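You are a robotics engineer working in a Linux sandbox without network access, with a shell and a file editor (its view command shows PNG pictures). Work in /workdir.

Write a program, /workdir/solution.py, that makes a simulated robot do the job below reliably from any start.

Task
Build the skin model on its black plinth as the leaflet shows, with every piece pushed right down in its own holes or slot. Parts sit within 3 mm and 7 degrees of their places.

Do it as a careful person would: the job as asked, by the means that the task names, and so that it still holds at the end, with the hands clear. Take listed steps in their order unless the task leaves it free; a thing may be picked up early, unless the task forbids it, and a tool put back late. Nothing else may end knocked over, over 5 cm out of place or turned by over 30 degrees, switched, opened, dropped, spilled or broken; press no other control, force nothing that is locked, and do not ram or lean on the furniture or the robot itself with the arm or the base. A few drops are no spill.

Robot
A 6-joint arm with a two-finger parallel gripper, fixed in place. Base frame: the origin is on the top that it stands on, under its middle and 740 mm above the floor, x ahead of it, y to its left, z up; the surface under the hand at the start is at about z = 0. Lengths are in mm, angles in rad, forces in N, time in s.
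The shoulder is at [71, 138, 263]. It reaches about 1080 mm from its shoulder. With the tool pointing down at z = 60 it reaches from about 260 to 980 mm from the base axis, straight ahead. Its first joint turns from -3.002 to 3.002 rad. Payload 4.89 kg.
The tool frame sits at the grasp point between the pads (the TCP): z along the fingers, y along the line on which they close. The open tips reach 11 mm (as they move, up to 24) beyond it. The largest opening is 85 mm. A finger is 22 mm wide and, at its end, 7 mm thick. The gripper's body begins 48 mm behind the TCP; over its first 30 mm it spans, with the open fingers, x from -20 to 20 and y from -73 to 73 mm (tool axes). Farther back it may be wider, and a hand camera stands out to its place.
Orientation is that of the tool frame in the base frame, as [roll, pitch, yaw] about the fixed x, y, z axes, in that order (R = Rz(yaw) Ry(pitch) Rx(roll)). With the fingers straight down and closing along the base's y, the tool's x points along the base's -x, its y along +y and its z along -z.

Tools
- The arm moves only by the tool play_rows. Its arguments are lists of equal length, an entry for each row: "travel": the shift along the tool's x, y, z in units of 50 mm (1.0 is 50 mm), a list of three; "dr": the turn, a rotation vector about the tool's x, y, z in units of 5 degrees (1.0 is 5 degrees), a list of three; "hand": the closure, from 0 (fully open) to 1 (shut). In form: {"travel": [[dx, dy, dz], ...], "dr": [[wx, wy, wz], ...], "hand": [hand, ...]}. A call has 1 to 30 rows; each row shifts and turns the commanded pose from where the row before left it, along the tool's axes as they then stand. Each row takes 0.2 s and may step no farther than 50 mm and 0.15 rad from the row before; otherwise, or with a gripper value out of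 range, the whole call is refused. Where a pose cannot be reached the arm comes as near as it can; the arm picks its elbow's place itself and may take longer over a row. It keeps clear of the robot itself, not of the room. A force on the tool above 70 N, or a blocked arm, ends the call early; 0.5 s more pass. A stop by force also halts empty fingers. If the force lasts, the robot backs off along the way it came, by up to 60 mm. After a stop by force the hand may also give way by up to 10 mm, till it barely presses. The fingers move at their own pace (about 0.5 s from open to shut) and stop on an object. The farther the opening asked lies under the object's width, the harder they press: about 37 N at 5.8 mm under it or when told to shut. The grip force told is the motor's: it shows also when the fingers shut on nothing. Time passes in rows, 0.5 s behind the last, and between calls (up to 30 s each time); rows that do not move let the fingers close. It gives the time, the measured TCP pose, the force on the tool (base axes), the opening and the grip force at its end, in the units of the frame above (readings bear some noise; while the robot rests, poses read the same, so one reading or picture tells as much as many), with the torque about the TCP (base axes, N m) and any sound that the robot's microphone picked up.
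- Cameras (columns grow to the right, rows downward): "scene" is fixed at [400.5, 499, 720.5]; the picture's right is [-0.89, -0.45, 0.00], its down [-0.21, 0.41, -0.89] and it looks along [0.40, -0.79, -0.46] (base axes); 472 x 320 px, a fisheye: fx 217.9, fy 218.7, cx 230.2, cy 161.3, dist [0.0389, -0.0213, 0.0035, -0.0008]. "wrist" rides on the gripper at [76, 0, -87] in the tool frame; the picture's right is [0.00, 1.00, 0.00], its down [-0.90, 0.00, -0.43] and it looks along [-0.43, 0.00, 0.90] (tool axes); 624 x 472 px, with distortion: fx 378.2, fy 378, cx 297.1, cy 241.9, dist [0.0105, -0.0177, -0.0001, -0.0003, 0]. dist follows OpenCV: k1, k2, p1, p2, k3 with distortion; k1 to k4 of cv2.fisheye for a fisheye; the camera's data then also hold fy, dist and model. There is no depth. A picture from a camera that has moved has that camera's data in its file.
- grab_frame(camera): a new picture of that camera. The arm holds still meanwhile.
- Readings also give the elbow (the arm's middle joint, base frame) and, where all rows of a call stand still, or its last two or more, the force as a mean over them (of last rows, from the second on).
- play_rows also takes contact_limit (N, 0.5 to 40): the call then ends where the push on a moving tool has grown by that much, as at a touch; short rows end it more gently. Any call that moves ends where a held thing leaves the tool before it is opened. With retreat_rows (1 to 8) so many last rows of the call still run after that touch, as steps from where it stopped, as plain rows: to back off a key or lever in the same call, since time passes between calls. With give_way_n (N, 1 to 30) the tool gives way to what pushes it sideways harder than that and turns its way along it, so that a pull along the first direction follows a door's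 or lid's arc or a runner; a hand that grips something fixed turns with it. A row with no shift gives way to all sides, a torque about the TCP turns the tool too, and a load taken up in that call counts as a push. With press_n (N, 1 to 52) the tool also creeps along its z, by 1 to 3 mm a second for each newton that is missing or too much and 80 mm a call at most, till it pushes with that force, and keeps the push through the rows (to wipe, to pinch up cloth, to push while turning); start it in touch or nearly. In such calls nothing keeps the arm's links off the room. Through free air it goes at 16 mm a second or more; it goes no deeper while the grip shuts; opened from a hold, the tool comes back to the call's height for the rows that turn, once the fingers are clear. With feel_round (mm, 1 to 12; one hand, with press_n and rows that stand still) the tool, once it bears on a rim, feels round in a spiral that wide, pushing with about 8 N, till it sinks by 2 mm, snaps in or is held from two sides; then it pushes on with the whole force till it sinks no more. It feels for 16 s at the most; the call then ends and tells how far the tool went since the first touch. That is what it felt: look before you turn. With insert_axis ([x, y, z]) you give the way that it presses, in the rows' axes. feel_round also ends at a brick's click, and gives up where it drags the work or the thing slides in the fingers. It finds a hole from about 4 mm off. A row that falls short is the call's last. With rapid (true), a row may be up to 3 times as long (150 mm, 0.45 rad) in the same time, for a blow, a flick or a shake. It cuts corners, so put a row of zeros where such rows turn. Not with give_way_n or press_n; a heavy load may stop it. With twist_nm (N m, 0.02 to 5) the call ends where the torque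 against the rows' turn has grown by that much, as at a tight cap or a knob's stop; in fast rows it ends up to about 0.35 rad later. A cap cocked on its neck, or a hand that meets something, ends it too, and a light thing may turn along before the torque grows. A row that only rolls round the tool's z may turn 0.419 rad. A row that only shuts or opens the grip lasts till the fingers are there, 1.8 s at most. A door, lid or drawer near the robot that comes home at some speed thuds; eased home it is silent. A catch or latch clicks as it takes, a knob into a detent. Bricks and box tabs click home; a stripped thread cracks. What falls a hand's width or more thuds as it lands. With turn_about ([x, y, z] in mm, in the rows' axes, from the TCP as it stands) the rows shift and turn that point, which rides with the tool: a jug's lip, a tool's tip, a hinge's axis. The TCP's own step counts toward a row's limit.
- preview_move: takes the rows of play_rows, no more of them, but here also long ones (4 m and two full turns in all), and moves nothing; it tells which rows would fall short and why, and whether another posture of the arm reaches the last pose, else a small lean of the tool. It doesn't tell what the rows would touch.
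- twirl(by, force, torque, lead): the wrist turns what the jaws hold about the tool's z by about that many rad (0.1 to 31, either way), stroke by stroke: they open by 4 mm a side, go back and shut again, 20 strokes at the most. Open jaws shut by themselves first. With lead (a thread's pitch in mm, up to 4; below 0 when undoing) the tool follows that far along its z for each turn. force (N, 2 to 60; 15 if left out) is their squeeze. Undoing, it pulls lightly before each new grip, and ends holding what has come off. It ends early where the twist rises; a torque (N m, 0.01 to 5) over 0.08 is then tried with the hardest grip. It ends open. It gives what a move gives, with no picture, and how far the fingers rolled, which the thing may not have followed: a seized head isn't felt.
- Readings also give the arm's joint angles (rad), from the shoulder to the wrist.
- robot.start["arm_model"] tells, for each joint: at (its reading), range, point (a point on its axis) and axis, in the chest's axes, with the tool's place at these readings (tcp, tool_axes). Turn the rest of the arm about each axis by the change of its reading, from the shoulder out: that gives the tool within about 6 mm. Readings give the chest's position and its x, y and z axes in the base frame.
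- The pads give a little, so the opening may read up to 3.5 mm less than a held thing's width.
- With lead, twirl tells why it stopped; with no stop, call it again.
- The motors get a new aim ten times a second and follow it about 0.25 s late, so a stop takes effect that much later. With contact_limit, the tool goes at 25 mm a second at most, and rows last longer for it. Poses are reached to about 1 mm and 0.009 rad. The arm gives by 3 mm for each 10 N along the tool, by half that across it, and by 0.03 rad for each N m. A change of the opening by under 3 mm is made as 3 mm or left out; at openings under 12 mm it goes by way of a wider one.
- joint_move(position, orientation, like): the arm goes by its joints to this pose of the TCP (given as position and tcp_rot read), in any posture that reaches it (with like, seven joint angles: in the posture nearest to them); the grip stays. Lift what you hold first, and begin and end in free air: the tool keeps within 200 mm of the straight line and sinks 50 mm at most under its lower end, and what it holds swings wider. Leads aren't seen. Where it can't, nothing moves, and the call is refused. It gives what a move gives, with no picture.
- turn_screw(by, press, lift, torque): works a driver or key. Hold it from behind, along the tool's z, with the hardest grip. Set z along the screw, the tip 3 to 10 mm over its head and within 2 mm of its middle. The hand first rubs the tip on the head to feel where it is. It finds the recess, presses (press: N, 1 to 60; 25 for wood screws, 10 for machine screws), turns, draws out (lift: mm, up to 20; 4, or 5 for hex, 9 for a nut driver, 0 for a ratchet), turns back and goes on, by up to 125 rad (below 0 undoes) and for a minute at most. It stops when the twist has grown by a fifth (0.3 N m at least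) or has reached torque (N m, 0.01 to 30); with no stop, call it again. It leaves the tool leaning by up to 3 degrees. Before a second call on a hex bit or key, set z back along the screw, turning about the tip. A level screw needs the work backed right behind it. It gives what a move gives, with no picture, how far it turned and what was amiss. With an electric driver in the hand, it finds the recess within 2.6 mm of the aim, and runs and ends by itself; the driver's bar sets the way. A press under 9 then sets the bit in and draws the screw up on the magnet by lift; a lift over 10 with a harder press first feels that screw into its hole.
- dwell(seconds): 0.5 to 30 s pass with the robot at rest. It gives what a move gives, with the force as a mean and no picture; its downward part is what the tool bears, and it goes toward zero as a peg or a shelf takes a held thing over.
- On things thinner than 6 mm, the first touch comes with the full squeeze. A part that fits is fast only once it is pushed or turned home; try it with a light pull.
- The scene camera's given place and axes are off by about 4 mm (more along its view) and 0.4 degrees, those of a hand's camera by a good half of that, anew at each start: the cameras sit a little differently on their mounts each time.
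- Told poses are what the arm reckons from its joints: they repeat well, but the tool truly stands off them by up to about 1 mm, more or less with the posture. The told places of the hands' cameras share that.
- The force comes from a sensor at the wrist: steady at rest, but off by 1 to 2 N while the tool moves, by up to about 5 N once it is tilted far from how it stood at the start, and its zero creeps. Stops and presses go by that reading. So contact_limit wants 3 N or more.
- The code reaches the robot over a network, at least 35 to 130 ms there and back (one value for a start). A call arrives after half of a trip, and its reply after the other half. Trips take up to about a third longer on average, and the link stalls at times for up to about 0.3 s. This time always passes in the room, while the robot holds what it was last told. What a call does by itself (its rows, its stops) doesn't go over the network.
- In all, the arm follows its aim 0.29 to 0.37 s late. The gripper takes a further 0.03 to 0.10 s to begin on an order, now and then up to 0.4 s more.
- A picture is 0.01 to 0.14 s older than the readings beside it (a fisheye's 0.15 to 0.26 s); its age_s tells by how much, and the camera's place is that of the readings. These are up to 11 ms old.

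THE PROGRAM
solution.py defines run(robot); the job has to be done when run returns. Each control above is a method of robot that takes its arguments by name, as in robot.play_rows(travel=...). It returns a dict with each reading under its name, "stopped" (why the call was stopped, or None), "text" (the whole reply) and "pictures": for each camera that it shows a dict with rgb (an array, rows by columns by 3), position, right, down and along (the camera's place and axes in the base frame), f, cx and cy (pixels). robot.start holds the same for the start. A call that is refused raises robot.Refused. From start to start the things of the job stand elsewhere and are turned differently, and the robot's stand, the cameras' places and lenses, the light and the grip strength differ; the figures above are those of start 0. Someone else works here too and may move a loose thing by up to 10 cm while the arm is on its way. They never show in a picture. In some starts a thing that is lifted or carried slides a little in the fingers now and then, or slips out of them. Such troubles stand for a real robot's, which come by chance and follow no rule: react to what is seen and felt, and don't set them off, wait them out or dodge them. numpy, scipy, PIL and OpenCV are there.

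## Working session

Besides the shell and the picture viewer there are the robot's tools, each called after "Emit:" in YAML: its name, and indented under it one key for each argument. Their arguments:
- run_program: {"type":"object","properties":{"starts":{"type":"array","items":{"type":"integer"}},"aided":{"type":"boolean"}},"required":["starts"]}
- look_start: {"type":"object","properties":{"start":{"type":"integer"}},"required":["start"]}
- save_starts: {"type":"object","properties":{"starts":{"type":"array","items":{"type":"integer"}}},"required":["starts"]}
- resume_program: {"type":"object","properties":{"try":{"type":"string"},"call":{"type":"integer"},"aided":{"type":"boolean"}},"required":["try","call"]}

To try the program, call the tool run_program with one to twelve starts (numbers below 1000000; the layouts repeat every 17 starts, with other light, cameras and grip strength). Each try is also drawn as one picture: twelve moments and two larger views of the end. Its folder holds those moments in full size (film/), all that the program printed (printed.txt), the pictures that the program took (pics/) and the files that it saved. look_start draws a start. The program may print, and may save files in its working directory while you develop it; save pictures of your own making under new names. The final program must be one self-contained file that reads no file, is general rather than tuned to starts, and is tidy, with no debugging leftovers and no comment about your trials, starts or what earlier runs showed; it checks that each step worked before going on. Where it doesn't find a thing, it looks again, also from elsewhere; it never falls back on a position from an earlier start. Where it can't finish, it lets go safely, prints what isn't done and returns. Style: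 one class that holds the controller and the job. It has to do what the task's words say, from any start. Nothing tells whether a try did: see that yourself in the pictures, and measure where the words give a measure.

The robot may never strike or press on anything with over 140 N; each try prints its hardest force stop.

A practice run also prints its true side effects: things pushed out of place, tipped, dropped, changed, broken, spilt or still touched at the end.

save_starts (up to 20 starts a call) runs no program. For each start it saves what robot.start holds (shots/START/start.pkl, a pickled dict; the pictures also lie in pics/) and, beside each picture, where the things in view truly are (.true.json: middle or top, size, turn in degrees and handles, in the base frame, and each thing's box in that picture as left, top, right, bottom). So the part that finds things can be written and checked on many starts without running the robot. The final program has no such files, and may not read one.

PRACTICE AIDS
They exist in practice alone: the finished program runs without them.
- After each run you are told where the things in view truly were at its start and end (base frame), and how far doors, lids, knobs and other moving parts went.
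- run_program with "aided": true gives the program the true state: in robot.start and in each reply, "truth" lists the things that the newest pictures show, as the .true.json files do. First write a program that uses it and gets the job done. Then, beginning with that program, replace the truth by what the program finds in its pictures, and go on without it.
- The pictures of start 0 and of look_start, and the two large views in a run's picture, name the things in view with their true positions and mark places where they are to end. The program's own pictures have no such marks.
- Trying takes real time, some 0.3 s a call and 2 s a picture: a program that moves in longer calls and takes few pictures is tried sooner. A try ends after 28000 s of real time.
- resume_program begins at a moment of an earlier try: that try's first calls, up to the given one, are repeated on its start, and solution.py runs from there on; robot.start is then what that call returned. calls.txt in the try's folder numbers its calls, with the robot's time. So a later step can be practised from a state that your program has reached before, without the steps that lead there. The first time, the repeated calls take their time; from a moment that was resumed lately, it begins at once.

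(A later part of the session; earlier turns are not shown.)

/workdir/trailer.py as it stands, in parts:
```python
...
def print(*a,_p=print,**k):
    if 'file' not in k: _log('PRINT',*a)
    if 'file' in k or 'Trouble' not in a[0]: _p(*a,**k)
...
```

Emit:
run_program:
  starts: [1061,1062,1063,1064,1065,1066,1067,1068,1069,1070,1071,1073]

```text
start 1061: the program ran to its end; ended at 1051 s after 553 calls; force stops 0; side effects: none; picture: runs/038_start1061/film.png
truly, at the start (base frame, mm): skin model plinth middle [528.0, -39.0, 50.0], turned 135.0 degrees; fat layer middle [297.0, -185.0, 19.0], turned 46.0 degrees; dermis layer middle [357.0, -243.0, 24.0], turned 46.0 degrees; epidermis layer middle [416.0, -301.0, 11.0], turned 46.0 degrees; model artery middle [736.0, 319.0, 15.0], turned -57.0 degrees; model vein middle [932.0, 255.0, 15.0], turned 162.0 degrees; model sweat gland middle [776.0, 77.0, 12.0], turned -130.0 degrees; model mole middle [832.0, 109.0, 17.0], turned -41.0 degrees; model oil gland middle [783.0, 287.0, 22.0], turned 85.0 degrees; model nerve ending middle [810.0, 162.0, 26.0], turned -118.0 degrees; model hair middle [668.0, 180.0, 57.0], turned 45.0 degrees; model hair middle [693.0, 205.0, 57.0], turned 45.0 degrees; model hair middle [718.0, 230.0, 57.0], turned 45.0 degrees; epidermis name tab middle [745.0, 196.0, 22.0], turned 45.0 degrees; dermis name tab middle [791.0, 242.0, 22.0], turned 45.0 degrees; fat name tab middle [699.0, 150.0, 22.0], turned 45.0 degrees
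truly, at the end (base frame, mm): skin model plinth middle [528.0, -39.0, 50.0], turned 135.0 degrees; fat layer middle [514.0, -54.0, 33.0], turned 135.0 degrees; dermis layer middle [541.0, -79.0, 68.0], turned 135.0 degrees; epidermis layer middle [569.0, -108.0, 95.0], turned 135.0 degrees; model artery middle [461.0, -1.0, 51.0], turned -45.0 degrees; model vein middle [437.0, 22.0, 51.0], turned -45.0 degrees; model sweat gland middle [499.0, -19.0, 95.0], turned -166.0 degrees; model mole middle [559.0, -118.0, 103.0], turned 4.0 degrees; model oil gland middle [528.0, -49.0, 94.0], turned -141.0 degrees; model nerve ending middle [496.0, -51.0, 96.0], turned -179.0 degrees; model hair middle [597.0, -119.0, 101.0], turned 75.0 degrees; model hair middle [578.0, -100.0, 101.0], turned -61.0 degrees; model hair middle [559.0, -80.0, 101.0], turned 119.0 degrees; epidermis name tab middle [616.0, -62.0, 36.0], turned 135.0 degrees; dermis name tab middle [552.0, 2.0, 36.0], turned -45.0 degrees; fat name tab middle [497.0, 56.0, 36.0], turned -44.0 degrees
The skin model is built.

start 1062: the program ran to its end; ended at 1023 s after 546 calls; force stops 0; side effects: none; picture: runs/038_start1062/film.png
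truly, at the start (base frame, mm): skin model plinth middle [531.0, 72.0, 50.0], turned -54.0 degrees; fat layer middle [240.0, -89.0, 19.0], turned 47.0 degrees; dermis layer middle [300.0, -145.0, 24.0], turned 47.0 degrees; epidermis layer middle [361.0, -202.0, 11.0], turned 47.0 degrees; model artery middle [875.0, 304.0, 15.0], turned -13.0 degrees; model sweat gland middle [733.0, 177.0, 23.0], turned -171.0 degrees; model mole middle [660.0, 147.0, 17.0], turned 58.0 degrees; model oil gland middle [724.0, 294.0, 20.0], turned 132.0 degrees; model hair middle [597.0, 251.0, 57.0], turned 45.0 degrees; model hair middle [622.0, 276.0, 57.0], turned 45.0 degrees; epidermis name tab middle [674.0, 267.0, 22.0], turned 45.0 degrees; dermis name tab middle [718.0, 314.0, 22.0], turned 45.0 degrees; fat name tab middle [628.0, 221.0, 22.0], turned 45.0 degrees; skin model leaflet middle [373.0, 342.0, 133.0], turned 55.0 degrees; layer tray middle [300.0, -145.0, 7.0], turned 47.0 degrees; model parts tray middle [700.0, 247.0, 18.0], turned 45.0 degrees
truly, at the end (base frame, mm): skin model plinth middle [531.0, 72.0, 50.0], turned -54.0 degrees; fat layer middle [547.0, 84.0, 33.0], turned -54.0 degrees; dermis layer middle [524.0, 115.0, 68.0], turned -54.0 degrees; epidermis layer middle [501.0, 147.0, 95.0], turned -54.0 degrees; model artery middle [592.0, 23.0, 51.0], turned 127.0 degrees; model vein middle [611.0, -3.0, 51.0], turned 127.0 degrees; model sweat gland middle [558.0, 50.0, 95.0], turned 17.0 degrees; model mole middle [514.0, 155.0, 103.0], turned 20.0 degrees; model oil gland middle [533.0, 83.0, 94.0], turned 47.0 degrees; model nerve ending middle [565.0, 80.0, 96.0], turned -177.0 degrees; model hair middle [491.0, 140.0, 101.0], turned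 127.0 degrees; model hair middle [475.0, 161.0, 101.0], turned 51.0 degrees; model hair middle [507.0, 119.0, 101.0], turned 36.0 degrees; epidermis name tab middle [449.0, 109.0, 36.0], turned 126.0 degrees; dermis name tab middle [502.0, 36.0, 36.0], turned 126.0 degrees; fat name tab middle [548.0, -26.0, 36.0], turned 126.0 degrees
The skin model is built.

start 1063: the program ran to its end; ended at 1094 s after 582 calls; force stops 0; side effects: none; picture: runs/038_start1063/film.png
truly, at the start (base frame, mm): skin model plinth middle [610.0, 30.0, 50.0], turned -45.0 degrees; fat layer middle [295.0, -182.0, 19.0], turned 45.0 degrees; dermis layer middle [354.0, -240.0, 24.0], turned 45.0 degrees; epidermis layer middle [412.0, -299.0, 11.0], turned 45.0 degrees; model artery middle [953.0, 213.0, 15.0], turned -73.0 degrees; model vein middle [905.0, 248.0, 6.0], turned 3.0 degrees; model sweat gland middle [747.0, 64.0, 23.0], turned 170.0 degrees; model mole middle [783.0, 112.0, 17.0], turned -90.0 degrees; model oil gland middle [798.0, 183.0, 24.0], turned 45.0 degrees; model nerve ending middle [789.0, 358.0, 20.0], turned -125.0 degrees; model hair middle [668.0, 180.0, 57.0], turned 45.0 degrees; model hair middle [693.0, 205.0, 57.0], turned 45.0 degrees; model hair middle [718.0, 230.0, 57.0], turned 45.0 degrees; epidermis name tab middle [745.0, 196.0, 22.0], turned 45.0 degrees; dermis name tab middle [791.0, 242.0, 22.0], turned 45.0 degrees; fat name tab middle [699.0, 150.0, 22.0], turned 45.0 degrees
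truly, at the end (base frame, mm): skin model plinth middle [610.0, 30.0, 50.0], turned -45.0 degrees; fat layer middle [625.0, 43.0, 33.0], turned -45.0 degrees; dermis layer middle [598.0, 71.0, 68.0], turned -45.0 degrees; epidermis layer middle [570.0, 99.0, 95.0], turned -45.0 degrees; model artery middle [678.0, -10.0, 51.0], turned 134.0 degrees; model vein middle [701.0, -33.0, 51.0], turned 135.0 degrees; model sweat gland middle [640.0, 11.0, 95.0], turned -145.0 degrees; model mole middle [581.0, 109.0, 103.0], turned 29.0 degrees; model oil gland middle [610.0, 40.0, 94.0], turned 60.0 degrees; model nerve ending middle [643.0, 43.0, 96.0], turned 174.0 degrees; model hair middle [541.0, 110.0, 101.0], turned 45.0 degrees; model hair middle [560.0, 91.0, 101.0], turned -60.0 degrees; model hair middle [579.0, 72.0, 101.0], turned -75.0 degrees; epidermis name tab middle [523.0, 54.0, 36.0], turned -45.0 degrees; dermis name tab middle [586.0, -11.0, 36.0], turned -45.0 degrees; fat name tab middle [642.0, -66.0, 36.0], turned 135.0 degrees
The skin model is built.

start 1064: the program ran to its end; ended at 1119 s after 578 calls; force stops 0; side effects: none; picture: runs/038_start1064/film.png
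truly, at the start (base frame, mm): skin model plinth middle [573.0, -9.0, 50.0], turned 112.0 degrees; fat layer middle [307.0, -168.0, 19.0], turned 46.0 degrees; dermis layer middle [367.0, -226.0, 24.0], turned 46.0 degrees; epidermis layer middle [426.0, -284.0, 11.0], turned 46.0 degrees; model sweat gland middle [702.0, 103.0, 23.0], turned -125.0 degrees; model nerve ending middle [840.0, 298.0, 9.0], turned -118.0 degrees; model hair middle [668.0, 181.0, 57.0], turned 45.0 degrees; model hair middle [693.0, 205.0, 57.0], turned 45.0 degrees; model hair middle [718.0, 230.0, 57.0], turned 45.0 degrees; epidermis name tab middle [745.0, 196.0, 22.0], turned 45.0 degrees; dermis name tab middle [790.0, 242.0, 22.0], turned 45.0 degrees; fat name tab middle [699.0, 150.0, 22.0], turned 45.0 degrees; layer tray middle [367.0, -226.0, 7.0], turned 46.0 degrees; skin model leaflet middle [430.0, 253.0, 133.0], turned 42.0 degrees; model parts tray middle [771.0, 177.0, 18.0], turned 45.0 degrees
truly, at the end (base frame, mm): skin model plinth middle [572.0, -10.0, 50.0], turned 112.0 degrees; fat layer middle [554.0, -17.0, 33.0], turned 112.0 degrees; dermis layer middle [568.0, -52.0, 68.0], turned 112.0 degrees; epidermis layer middle [583.0, -89.0, 95.0], turned 112.0 degrees; model artery middle [525.0, 53.0, 51.0], turned 112.0 degrees; model vein middle [513.0, 83.0, 51.0], turned -68.0 degrees; model sweat gland middle [551.0, 19.0, 95.0], turned 62.0 degrees; model mole middle [569.0, -95.0, 103.0], turned -63.0 degrees; model oil gland middle [567.0, -20.0, 94.0], turned 115.0 degrees; model nerve ending middle [537.0, -9.0, 96.0], turned -112.0 degrees; model hair middle [595.0, -84.0, 101.0], turned -52.0 degrees; model hair middle [604.0, -110.0,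 101.0], turned 8.0 degrees; model hair middle [584.0, -60.0, 101.0], turned 82.0 degrees; epidermis name tab middle [643.0, -65.0, 36.0], turned 112.0 degrees; dermis name tab middle [609.0, 18.0, 36.0], turned -68.0 degrees; fat name tab middle [580.0, 90.0, 36.0], turned -68.0 degrees
The skin model is built.

start 1065: the program ran to its end; ended at 1060 s after 565 calls; force stops 0; side effects: none; picture: runs/038_start1065/film.png
truly, at the start (base frame, mm): skin model plinth middle [424.0, -437.0, 50.0], turned -179.0 degrees; fat layer middle [337.0, -691.0, 19.0], turned 84.0 degrees; dermis layer middle [420.0, -700.0, 24.0], turned 84.0 degrees; epidermis layer middle [502.0, -709.0, 11.0], turned 84.0 degrees; model artery middle [419.0, 16.0, 15.0], turned 36.0 degrees; model vein middle [312.0, 30.0, 6.0], turned 130.0 degrees; model sweat gland middle [500.0, -149.0, 23.0], turned 80.0 degrees; model mole middle [494.0, -188.0, 17.0], turned -75.0 degrees; model oil gland middle [484.0, 13.0, 8.0], turned 180.0 degrees; model nerve ending middle [522.0, 32.0, 20.0], turned 129.0 degrees; model hair middle [345.0, -200.0, 57.0], turned 90.0 degrees; model hair middle [345.0, -165.0, 57.0], turned 90.0 degrees; model hair middle [345.0, -130.0, 57.0], turned 90.0 degrees; epidermis name tab middle [388.0, -135.0, 22.0], turned 90.0 degrees; dermis name tab middle [388.0, -70.0, 22.0], turned 90.0 degrees; fat name tab middle [388.0, -200.0, 22.0], turned 90.0 degrees
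truly, at the end (base frame, mm): skin model plinth middle [424.0, -437.0, 50.0], turned -179.0 degrees; fat layer middle [424.0, -457.0, 33.0], turned -179.0 degrees; dermis layer middle [463.0, -456.0, 68.0], turned -179.0 degrees; epidermis layer middle [503.0, -456.0, 95.0], turned -179.0 degrees; model artery middle [350.0, -459.0, 51.0], turned -179.0 degrees; model vein middle [316.0, -460.0, 51.0], turned 1.0 degrees; model sweat gland middle [390.0, -446.0, 95.0], turned 95.0 degrees; model mole middle [503.0, -471.0, 103.0], turned 15.0 degrees; model oil gland middle [433.0, -445.0, 94.0], turned 30.0 degrees; model nerve ending middle [412.0, -469.0, 96.0], turned -169.0 degrees; model hair middle [530.0, -443.0, 101.0], turned 46.0 degrees; model hair middle [503.0, -444.0, 101.0], turned -59.0 degrees; model hair middle [477.0, -444.0, 101.0], turned -30.0 degrees; epidermis name tab middle [502.0, -391.0, 36.0], turned -179.0 degrees; dermis name tab middle [412.0, -393.0, 36.0], turned -179.0 degrees; fat name tab middle [334.0, -394.0, 36.0], turned 1.0 degrees
The skin model is built.

start 1066: the program ran to its end; ended at 1112 s after 589 calls; force stops 0; side effects: none; picture: runs/038_start1066/film.png
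truly, at the start (base frame, mm): skin model plinth middle [553.0, -1.0, 50.0], turned -95.0 degrees; fat layer middle [262.0, -156.0, 19.0], turned 45.0 degrees; dermis layer middle [320.0, -215.0, 24.0], turned 45.0 degrees; epidermis layer middle [378.0, -274.0, 11.0], turned 45.0 degrees; model artery middle [815.0, 190.0, 21.0], turned 45.0 degrees; model vein middle [877.0, 233.0, 17.0], turned -49.0 degrees; model sweat gland middle [761.0, 146.0, 23.0], turned -89.0 degrees; model mole middle [667.0, 137.0, 17.0], turned -121.0 degrees; model oil gland middle [929.0, 253.0, 18.0], turned -64.0 degrees; model nerve ending middle [853.0, 268.0, 20.0], turned -117.0 degrees; model hair middle [633.0, 216.0, 57.0], turned 45.0 degrees; model hair middle [658.0, 240.0, 57.0], turned 45.0 degrees; model hair middle [682.0, 265.0, 57.0], turned 45.0 degrees; epidermis name tab middle [709.0, 231.0, 22.0], turned 45.0 degrees; dermis name tab middle [755.0, 277.0, 22.0], turned 45.0 degrees; fat name tab middle [663.0, 185.0, 22.0], turned 45.0 degrees
truly, at the end (base frame, mm): skin model plinth middle [552.0, -2.0, 50.0], turned -94.0 degrees; fat layer middle [572.0, -4.0, 33.0], turned -94.0 degrees; dermis layer middle [575.0, 34.0, 68.0], turned -94.0 degrees; epidermis layer middle [578.0, 74.0, 95.0], turned -94.0 degrees; model artery middle [566.0, -78.0, 51.0], turned 85.0 degrees; model vein middle [564.0, -111.0, 51.0], turned -95.0 degrees; model sweat gland middle [558.0, -37.0, 95.0], turned -5.0 degrees; model mole middle [593.0, 72.0, 103.0], turned -38.0 degrees; model oil gland middle [560.0, 5.0, 94.0], turned -172.0 degrees; model nerve ending middle [583.0, -18.0, 96.0], turned -33.0 degrees; model hair middle [566.0, 75.0, 101.0], turned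 -5.0 degrees; model hair middle [568.0, 103.0, 101.0], turned -65.0 degrees; model hair middle [564.0, 48.0, 101.0], turned 11.0 degrees; epidermis name tab middle [512.0, 79.0, 36.0], turned -94.0 degrees; dermis name tab middle [506.0, -11.0, 36.0], turned -94.0 degrees; fat name tab middle [500.0, -88.0, 36.0], turned -94.0 degrees
Trouble: the epidermis layer does not lie as it seemed to.
The skin model is built.

start 1067: the program ran to its end; ended at 1108 s after 571 calls; force stops 0; side effects: none; picture: runs/038_start1067/film.png
truly, at the start (base frame, mm): skin model plinth middle [576.0, 17.0, 50.0], turned 125.0 degrees; fat layer middle [293.0, -122.0, 19.0], turned 38.0 degrees; dermis layer middle [344.0, -188.0, 24.0], turned 38.0 degrees; epidermis layer middle [394.0, -254.0, 11.0], turned 38.0 degrees; model vein middle [887.0, 264.0, 15.0], turned 12.0 degrees; model sweat gland middle [704.0, 121.0, 23.0], turned -125.0 degrees; model mole middle [784.0, 136.0, 13.0], turned -134.0 degrees; model oil gland middle [852.0, 307.0, 18.0], turned -4.0 degrees; model nerve ending middle [725.0, 390.0, 20.0], turned 129.0 degrees; model hair middle [633.0, 216.0, 57.0], turned 45.0 degrees; model hair middle [658.0, 241.0, 57.0], turned 45.0 degrees; epidermis name tab middle [709.0, 232.0, 22.0], turned 45.0 degrees; dermis name tab middle [755.0, 277.0, 22.0], turned 45.0 degrees; fat name tab middle [663.0, 186.0, 22.0], turned 45.0 degrees; skin model leaflet middle [331.0, 225.0, 133.0], turned 53.0 degrees; layer tray middle [344.0, -188.0, 7.0], turned 38.0 degrees
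truly, at the end (base frame, mm): skin model plinth middle [575.0, 19.0, 50.0], turned 125.0 degrees; fat layer middle [558.0, 7.0, 33.0], turned 126.0 degrees; dermis layer middle [580.0, -23.0, 68.0], turned 125.0 degrees; epidermis layer middle [603.0, -56.0, 95.0], turned 125.0 degrees; model artery middle [515.0, 68.0, 51.0], turned -54.0 degrees; model vein middle [495.0, 95.0, 51.0], turned 126.0 degrees; model sweat gland middle [547.0, 43.0, 95.0], turned 30.0 degrees; model mole middle [591.0, -63.0, 103.0], turned -170.0 degrees; model oil gland middle [572.0, 9.0, 94.0], turned -15.0 degrees; model nerve ending middle [541.0, 12.0, 96.0], turned 117.0 degrees; model hair middle [612.0, -49.0, 101.0], turned 155.0 degrees; model hair middle [628.0, -71.0, 101.0], turned -160.0 degrees; model hair middle [597.0, -27.0, 101.0], turned 20.0 degrees; epidermis name tab middle [656.0, -19.0, 36.0], turned 125.0 degrees; dermis name tab middle [604.0, 55.0, 36.0], turned -54.0 degrees; fat name tab middle [560.0, 118.0, 36.0], turned -54.0 degrees
The skin model is built.

start 1068: the program ran to its end; ended at 1086 s after 578 calls; force stops 0; side effects: none; picture: runs/038_start1068/film.png
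truly, at the start (base frame, mm): skin model plinth middle [573.0, -30.0, 50.0], turned 127.0 degrees; fat layer middle [296.0, -173.0, 19.0], turned 44.0 degrees; dermis layer middle [354.0, -233.0, 24.0], turned 44.0 degrees; epidermis layer middle [459.0, -243.0, 11.0], turned 55.0 degrees; model artery middle [954.0, 216.0, 15.0], turned 97.0 degrees; model vein middle [873.0, 307.0, 15.0], turned -26.0 degrees; model sweat gland middle [817.0, 105.0, 13.0], turned -131.0 degrees; model mole middle [775.0, 87.0, 17.0], turned 15.0 degrees; model oil gland middle [754.0, 263.0, 22.0], turned 61.0 degrees; model nerve ending middle [921.0, 261.0, 20.0], turned 147.0 degrees; model hair middle [671.0, 173.0, 57.0], turned 45.0 degrees; model hair middle [696.0, 198.0, 57.0], turned 45.0 degrees; model hair middle [720.0, 223.0, 57.0], turned 45.0 degrees; epidermis name tab middle [747.0, 189.0, 22.0], turned 45.0 degrees; dermis name tab middle [793.0, 235.0, 22.0], turned 45.0 degrees; fat name tab middle [702.0, 143.0, 22.0], turned 45.0 degrees
truly, at the end (base frame, mm): skin model plinth middle [574.0, -31.0, 50.0], turned 127.0 degrees; fat layer middle [558.0, -42.0, 33.0], turned 127.0 degrees; dermis layer middle [580.0, -73.0, 68.0], turned 127.0 degrees; epidermis layer middle [605.0, -104.0, 95.0], turned 127.0 degrees; model artery middle [513.0, 18.0, 51.0], turned -53.0 degrees; model vein middle [493.0, 44.0, 51.0], turned 127.0 degrees; model sweat gland middle [546.0, -8.0, 95.0], turned 102.0 degrees; model mole middle [593.0, -113.0, 103.0], turned 97.0 degrees; model oil gland middle [572.0, -41.0, 94.0], turned 69.0 degrees; model nerve ending middle [540.0, -39.0, 96.0], turned 50.0 degrees; model hair middle [598.0, -76.0, 101.0], turned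 -8.0 degrees; model hair middle [630.0, -119.0, 101.0], turned -97.0 degrees; model hair middle [615.0, -97.0, 101.0], turned -142.0 degrees; epidermis name tab middle [657.0, -66.0, 36.0], turned 127.0 degrees; dermis name tab middle [602.0, 6.0, 36.0], turned 127.0 degrees; fat name tab middle [555.0, 68.0, 36.0], turned -53.0 degrees
Trouble: the vein does not lie as it seemed to.
The skin model is built.

start 1069: the program ran to its end; ended at 1366 s after 686 calls; force stops 0; side effects: none; picture: runs/038_start1069/film.png
truly, at the start (base frame, mm): skin model plinth middle [552.0, -5.0, 50.0], turned -92.0 degrees; fat layer middle [295.0, -182.0, 19.0], turned 45.0 degrees; dermis layer middle [354.0, -240.0, 24.0], turned 45.0 degrees; epidermis layer middle [379.0, -335.0, 11.0], turned 39.0 degrees; model artery middle [916.0, 167.0, 20.0], turned 136.0 degrees; model vein middle [896.0, 284.0, 15.0], turned -26.0 degrees; model sweat gland middle [787.0, 58.0, 23.0], turned 77.0 degrees; model mole middle [845.0, 114.0, 12.0], turned -130.0 degrees; model oil gland middle [743.0, 256.0, 22.0], turned -156.0 degrees; model nerve ending middle [806.0, 355.0, 20.0], turned 42.0 degrees; model hair middle [676.0, 178.0, 57.0], turned 46.0 degrees; model hair middle [700.0, 203.0, 57.0], turned 46.0 degrees; model hair middle [725.0, 228.0, 57.0], turned 46.0 degrees; epidermis name tab middle [752.0, 195.0, 22.0], turned 46.0 degrees; dermis name tab middle [797.0, 241.0, 22.0], turned 46.0 degrees; fat name tab middle [707.0, 148.0, 22.0], turned 46.0 degrees
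truly, at the end (base frame, mm): skin model plinth middle [551.0, -6.0, 50.0], turned -92.0 degrees; fat layer middle [572.0, -7.0, 33.0], turned -91.0 degrees; dermis layer middle [573.0, 30.0, 68.0], turned -92.0 degrees; epidermis layer middle [574.0, 70.0, 95.0], turned -92.0 degrees; model artery middle [570.0, -82.0, 51.0], turned -91.0 degrees; model vein middle [569.0, -115.0, 51.0], turned -91.0 degrees; model sweat gland middle [558.0, -42.0, 95.0], turned 170.0 degrees; model mole middle [590.0, 70.0, 103.0], turned -16.0 degrees; model oil gland middle [560.0, 0.0, 94.0], turned 24.0 degrees; model nerve ending middle [583.0, -21.0, 96.0], turned 161.0 degrees; model hair middle [562.0, 45.0, 101.0], turned 43.0 degrees; model hair middle [563.0, 72.0, 101.0], turned 73.0 degrees; model hair middle [563.0, 99.0, 101.0], turned 58.0 degrees; epidermis name tab middle [509.0, 73.0, 36.0], turned -92.0 degrees; dermis name tab middle [506.0, -17.0, 36.0], turned 89.0 degrees; fat name tab middle [504.0, -94.0, 36.0], turned 88.0 degrees
The skin model is built.

start 1070: the program ran to its end; ended at 994 s after 533 calls; force stops 0; side effects: none; picture: runs/038_start1070/film.png
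truly, at the start (base frame, mm): skin model plinth middle [416.0, -421.0, 50.0], turned -174.0 degrees; fat layer middle [335.0, -712.0, 19.0], turned 92.0 degrees; dermis layer middle [418.0, -710.0, 24.0], turned 92.0 degrees; epidermis layer middle [501.0, -707.0, 11.0], turned 92.0 degrees; model artery middle [492.0, -90.0, 21.0], turned 90.0 degrees; model vein middle [413.0, 4.0, 6.0], turned -81.0 degrees; model sweat gland middle [487.0, -190.0, 23.0], turned -119.0 degrees; model mole middle [435.0, -153.0, 19.0], turned 90.0 degrees; model oil gland middle [392.0, 66.0, 8.0], turned 3.0 degrees; model nerve ending middle [516.0, 12.0, 20.0], turned 94.0 degrees; model hair middle [345.0, -200.0, 57.0], turned 90.0 degrees; model hair middle [345.0, -165.0, 57.0], turned 90.0 degrees; model hair middle [345.0, -130.0, 57.0], turned 90.0 degrees; epidermis name tab middle [388.0, -135.0, 22.0], turned 90.0 degrees; dermis name tab middle [388.0, -70.0, 22.0], turned 90.0 degrees; fat name tab middle [388.0, -200.0, 22.0], turned 90.0 degrees
truly, at the end (base frame, mm): skin model plinth middle [416.0, -421.0, 50.0], turned -174.0 degrees; fat layer middle [419.0, -440.0, 33.0], turned -174.0 degrees; dermis layer middle [455.0, -437.0, 68.0], turned -173.0 degrees; epidermis layer middle [494.0, -433.0, 95.0], turned -173.0 degrees; model artery middle [344.0, -448.0, 51.0], turned -174.0 degrees; model vein middle [311.0, -451.0, 51.0], turned 6.0 degrees; model sweat gland middle [381.0, -434.0, 95.0], turned -113.0 degrees; model mole middle [496.0, -448.0, 103.0], turned 37.0 degrees; model oil gland middle [423.0, -429.0, 94.0], turned 127.0 degrees; model nerve ending middle [405.0, -455.0, 96.0], turned -33.0 degrees; model hair middle [520.0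, -417.0, 101.0], turned 97.0 degrees; model hair middle [493.0, -421.0, 101.0], turned -53.0 degrees; model hair middle [466.0, -423.0, 101.0], turned -83.0 degrees; epidermis name tab middle [489.0, -368.0, 36.0], turned -174.0 degrees; dermis name tab middle [399.0, -378.0, 36.0], turned -174.0 degrees; fat name tab middle [322.0, -386.0, 36.0], turned 6.0 degrees
Trouble: the vein does not lie as it seemed to.
The skin model is built.

start 1071: the program ran to its end; ended at 1110 s after 579 calls; force stops 0; side effects: none; picture: runs/038_start1071/film.png
truly, at the start (base frame, mm): skin model plinth middle [616.0, 31.0, 50.0], turned -48.0 degrees; fat layer middle [300.0, -180.0, 19.0], turned 45.0 degrees; dermis layer middle [359.0, -238.0, 24.0], turned 45.0 degrees; epidermis layer middle [418.0, -297.0, 11.0], turned 45.0 degrees; model artery middle [780.0, 288.0, 19.0], turned -14.0 degrees; model vein middle [859.0, 248.0, 17.0], turned -52.0 degrees; model sweat gland middle [821.0, 104.0, 23.0], turned -175.0 degrees; model mole middle [750.0, 88.0, 17.0], turned 66.0 degrees; model oil gland middle [834.0, 187.0, 24.0], turned -90.0 degrees; model nerve ending middle [718.0, 295.0, 20.0], turned 41.0 degrees; model hair middle [668.0, 180.0, 57.0], turned 45.0 degrees; model hair middle [693.0, 205.0, 57.0], turned 45.0 degrees; model hair middle [718.0, 230.0, 57.0], turned 45.0 degrees; epidermis name tab middle [745.0, 196.0, 22.0], turned 45.0 degrees; dermis name tab middle [791.0, 242.0, 22.0], turned 45.0 degrees; fat name tab middle [699.0, 150.0, 22.0], turned 45.0 degrees
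truly, at the end (base frame, mm): skin model plinth middle [616.0, 31.0, 50.0], turned -48.0 degrees; fat layer middle [630.0, 45.0, 33.0], turned -48.0 degrees; dermis layer middle [605.0, 73.0, 68.0], turned -48.0 degrees; epidermis layer middle [578.0, 102.0, 95.0], turned -48.0 degrees; model artery middle [680.0, -12.0, 51.0], turned 132.0 degrees; model vein middle [702.0, -35.0, 51.0], turned -48.0 degrees; model sweat gland middle [645.0, 10.0, 95.0], turned 150.0 degrees; model mole middle [590.0, 112.0, 103.0], turned -162.0 degrees; model oil gland middle [617.0, 42.0, 94.0], turned 146.0 degrees; model nerve ending middle [648.0, 42.0, 96.0], turned -51.0 degrees; model hair middle [586.0, 75.0, 101.0], turned 87.0 degrees; model hair middle [551.0, 114.0, 101.0], turned 177.0 degrees; model hair middle [569.0, 95.0, 101.0], turned 117.0 degrees; epidermis name tab middle [530.0, 59.0, 36.0], turned -49.0 degrees; dermis name tab middle [591.0, -8.0, 36.0], turned -47.0 degrees; fat name tab middle [644.0, -66.0, 36.0], turned -48.0 degrees
Trouble: the artery does not lie as it seemed to.
Trouble: the nerve ending does not lie as it seemed to.
The skin model is built.

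start 1073: the program ran to its end; ended at 1052 s after 556 calls; force stops 0; side effects: none; picture: runs/038_start1073/film.png
truly, at the start (base frame, mm): skin model plinth middle [611.0, 13.0, 50.0], turned 82.0 degrees; fat layer middle [747.0, -271.0, 19.0], turned 135.0 degrees; dermis layer middle [806.0, -212.0, 24.0], turned 135.0 degrees; epidermis layer middle [865.0, -154.0, 11.0], turned 135.0 degrees; model artery middle [308.0, 344.0, 15.0], turned -65.0 degrees; model vein middle [433.0, 283.0, 21.0], turned 4.0 degrees; model sweat gland middle [460.0, 213.0, 23.0], turned 57.0 degrees; model mole middle [499.0, 193.0, 17.0], turned 38.0 degrees; model nerve ending middle [268.0, 187.0, 24.0], turned -44.0 degrees; model hair middle [328.0, 147.0, 57.0], turned 133.0 degrees; epidermis name tab middle [363.0, 173.0, 22.0], turned 133.0 degrees; dermis name tab middle [319.0, 221.0, 22.0], turned 133.0 degrees; fat name tab middle [407.0, 125.0, 22.0], turned 133.0 degrees; model parts tray middle [383.0, 198.0, 18.0], turned 133.0 degrees
truly, at the end (base frame, mm): skin model plinth middle [611.0, 13.0, 50.0], turned 82.0 degrees; fat layer middle [592.0, 15.0, 33.0], turned 82.0 degrees; dermis layer middle [586.0, -22.0, 68.0], turned 82.0 degrees; epidermis layer middle [581.0, -61.0, 95.0], turned 82.0 degrees; model artery middle [602.0, 89.0, 51.0], turned -98.0 degrees; model vein middle [607.0, 122.0, 51.0], turned 82.0 degrees; model sweat gland middle [608.0, 49.0, 95.0], turned 168.0 degrees; model mole middle [566.0, -59.0, 103.0], turned 124.0 degrees; model oil gland middle [602.0, 7.0, 94.0], turned -109.0 degrees; model nerve ending middle [581.0, 31.0, 96.0], turned -171.0 degrees; model hair middle [592.0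, -64.0, 101.0], turned -173.0 degrees; model hair middle [589.0, -90.0, 101.0], turned 8.0 degrees; model hair middle [595.0, -37.0, 101.0], turned 157.0 degrees; epidermis name tab middle [645.0, -70.0, 36.0], turned 82.0 degrees; dermis name tab middle [657.0, 18.0, 36.0], turned 82.0 degrees; fat name tab middle [668.0, 96.0, 36.0], turned 82.0 degrees
The skin model is built.
```

```bash
cd /workdir && cat > chk038.py <<'E'
import numpy as np
names="plinth fat dermis epi artery vein sweat mole oil nerve h h h etab dtab ftab".split()
N=np.array([(0,0,50),(0,20,33),(-37.5,20,68),(-77.5,20,95),(75,20,51),(108,20,51),(35,8,95),(-77,35,103),(-7,8,94),(14,32,96),(-105,8,101),(-78,8,101),(-51,8,101),(-78,-45,36),(12,-45,36),(90,-45,36)])
D={
1061:"528 -39 50 135;514 -54 33 135;541 -79 68 135;569 -108 95 135;461 -1 51 -45;437 22 51 -45;499 -19 95 0;559 -118 103 0;528 -49 94 0;496 -51 96 0;597 -119 101 0;578 -100 101 0;559 -80 101 0;616 -62 36 135;552 2 36 -45;497 56 36 -44",
1062:"531 72 50 -54;547 84 33 -54;524 115 68 -54;501 147 95 -54;592 23 51 127;611 -3 51 127;558 50 95 0;514 155 103 0;533 83 94 0;565 80 96 0;491 140 101 0;475 161 101 0;507 119 101 0;449 109 36 126;502 36 36 126;548 -26 36 126",
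1063:"610 30 50 -45;625 43 33 -45;598 71 68 -45;570 99 95 -45;678 -10 51 134;701 -33 51 135;640 11 95 0;581 109 103 0;610 40 94 0;643 43 96 0;541 110 101 0;560 91 101 0;579 72 101 0;523 54 36 -45;586 -11 36 -45;642 -66 36 135",
1064:"572 -10 50 112;554 -17 33 112;568 -52 68 112;583 -89 95 112;525 53 51 112;513 83 51 -68;551 19 95 0;569 -95 103 0;567 -20 94 0;537 -9 96 0;595 -84 101 0;604 -110 101 0;584 -60 101 0;643 -65 36 112;609 18 36 -68;580 90 36 -68",
1065:"424 -437 50 -179;424 -457 33 -179;463 -456 68 -179;503 -456 95 -179;350 -459 51 -179;316 -460 51 1;390 -446 95 0;503 -471 103 0;433 -445 94 0;412 -469 96 0;530 -443 101 0;503 -444 101 0;477 -444 101 0;502 -391 36 -179;412 -393 36 -179;334 -394 36 1",
1066:"552 -2 50 -94;572 -4 33 -94;575 34 68 -94;578 74 95 -94;566 -78 51 85;564 -111 51 -95;558 -37 95 0;593 72 103 0;560 5 94 0;583 -18 96 0;566 75 101 0;568 103 101 0;564 48 101 0;512 79 36 -94;506 -11 36 -94;500 -88 36 -94",
1067:"575 19 50 125;558 7 33 126;580 -23 68 125;603 -56 95 125;515 68 51 -54;495 95 51 126;547 43 95 0;591 -63 103 0;572 9 94 0;541 12 96 0;612 -49 101 0;628 -71 101 0;597 -27 101 0;656 -19 36 125;604 55 36 -54;560 118 36 -54",
1068:"574 -31 50 127;558 -42 33 127;580 -73 68 127;605 -104 95 127;513 18 51 -53;493 44 51 127;546 -8 95 0;593 -113 103 0;572 -41 94 0;540 -39 96 0;598 -76 101 0;630 -119 101 0;615 -97 101 0;657 -66 36 127;602 6 36 127;555 68 36 -53",
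1069:"551 -6 50 -92;572 -7 33 -91;573 30 68 -92;574 70 95 -92;570 -82 51 -91;569 -115 51 -91;558 -42 95 0;590 70 103 0;560 0 94 0;583 -21 96 0;562 45 101 0;563 72 101 0;563 99 101 0;509 73 36 -92;506 -17 36 89;504 -94 36 88",
1070:"416 -421 50 -174;419 -440 33 -174;455 -437 68 -173;494 -433 95 -173;344 -448 51 -174;311 -451 51 6;381 -434 95 0;496 -448 103 0;423 -429 94 0;405 -455 96 0;520 -417 101 0;493 -421 101 0;466 -423 101 0;489 -368 36 -174;399 -378 36 -174;322 -386 36 6",
1071:"616 31 50 -48;630 45 33 -48;605 73 68 -48;578 102 95 -48;680 -12 51 132;702 -35 51 -48;645 10 95 0;590 112 103 0;617 42 94 0;648 42 96 0;586 75 101 0;551 114 101 0;569 95 101 0;530 59 36 -49;591 -8 36 -47;644 -66 36 -48",
1073:"611 13 50 82;592 15 33 82;586 -22 68 82;581 -61 95 82;602 89 51 -98;607 122 51 82;608 49 95 0;566 -59 103 0;602 7 94 0;581 31 96 0;592 -64 101 0;589 -90 101 0;595 -37 101 0;645 -70 36 82;657 18 36 82;668 96 36 82"}
for k,s in D.items():
    a=np.array([[float(v) for v in r.split()] for r in s.split(';')])
    t=np.radians(a[0,3]);R=np.array([[np.cos(t),-np.sin(t)],[np.sin(t),np.cos(t)]])
    l=np.c_[(a[:,:2]-a[0,:2])@R,a[:,2]]; l[10:13]=l[10:13][np.argsort(l[10:13,0])]
    e=np.linalg.norm(l-N,axis=1)
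    print(k,names[e.argmax()],round(e.max(),1),'dz',np.abs(l-N)[:,2].max(),'yaw',max(np.abs((a[1:4,3]-a[0,3]+180)%360-180).max(),np.abs((a[[4,5,13,14,15],3]-a[0,3]+90)%180-90).max()))
E
python3 chk038.py; cmp solution.py runs/038_start1069/solution.py && echo same file
```

```text
1061 sweat 1.7 dz 0.0 yaw 1.0
1062 sweat 1.6 dz 0.0 yaw 1.0
1063 fat 1.4 dz 0.0 yaw 1.0
1064 h 1.8 dz 0.0 yaw 0.0
1065 h 1.9 dz 0.0 yaw 0.0
1066 h 1.1 dz 0.0 yaw 1.0
1067 vein 1.9 dz 0.0 yaw 1.0
1068 h 1.2 dz 0.0 yaw 0.0
1069 vein 1.8 dz 0.0 yaw 1.0
1070 sweat 1.7 dz 0.0 yaw 1.0
1071 h 2.0 dz 0.0 yaw 1.0
1073 h 1.2 dz 0.0 yaw 0.0
same file
```

View /workdir/runs/038_start1069/film.png

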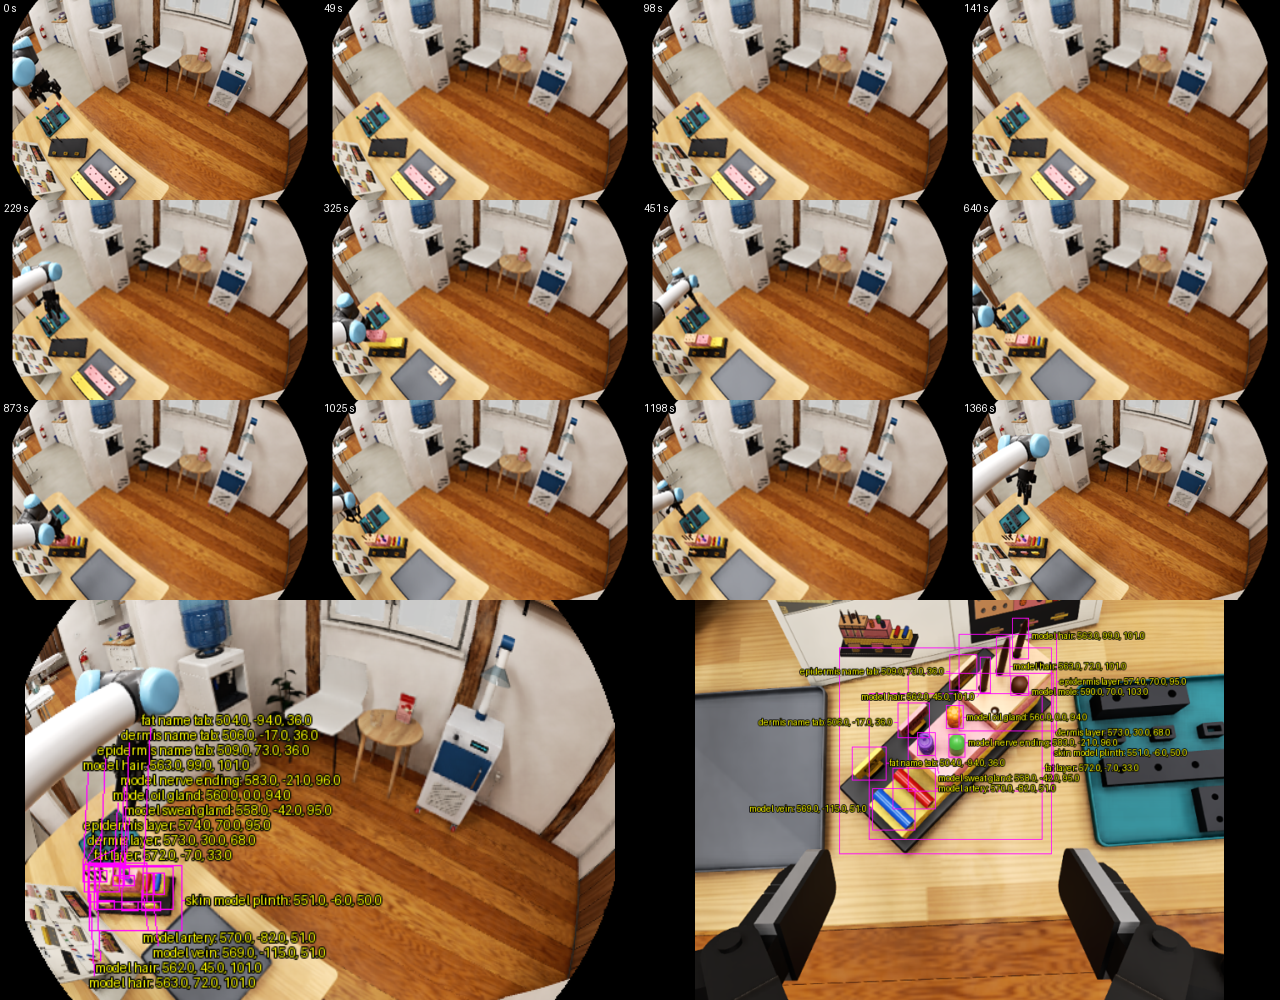

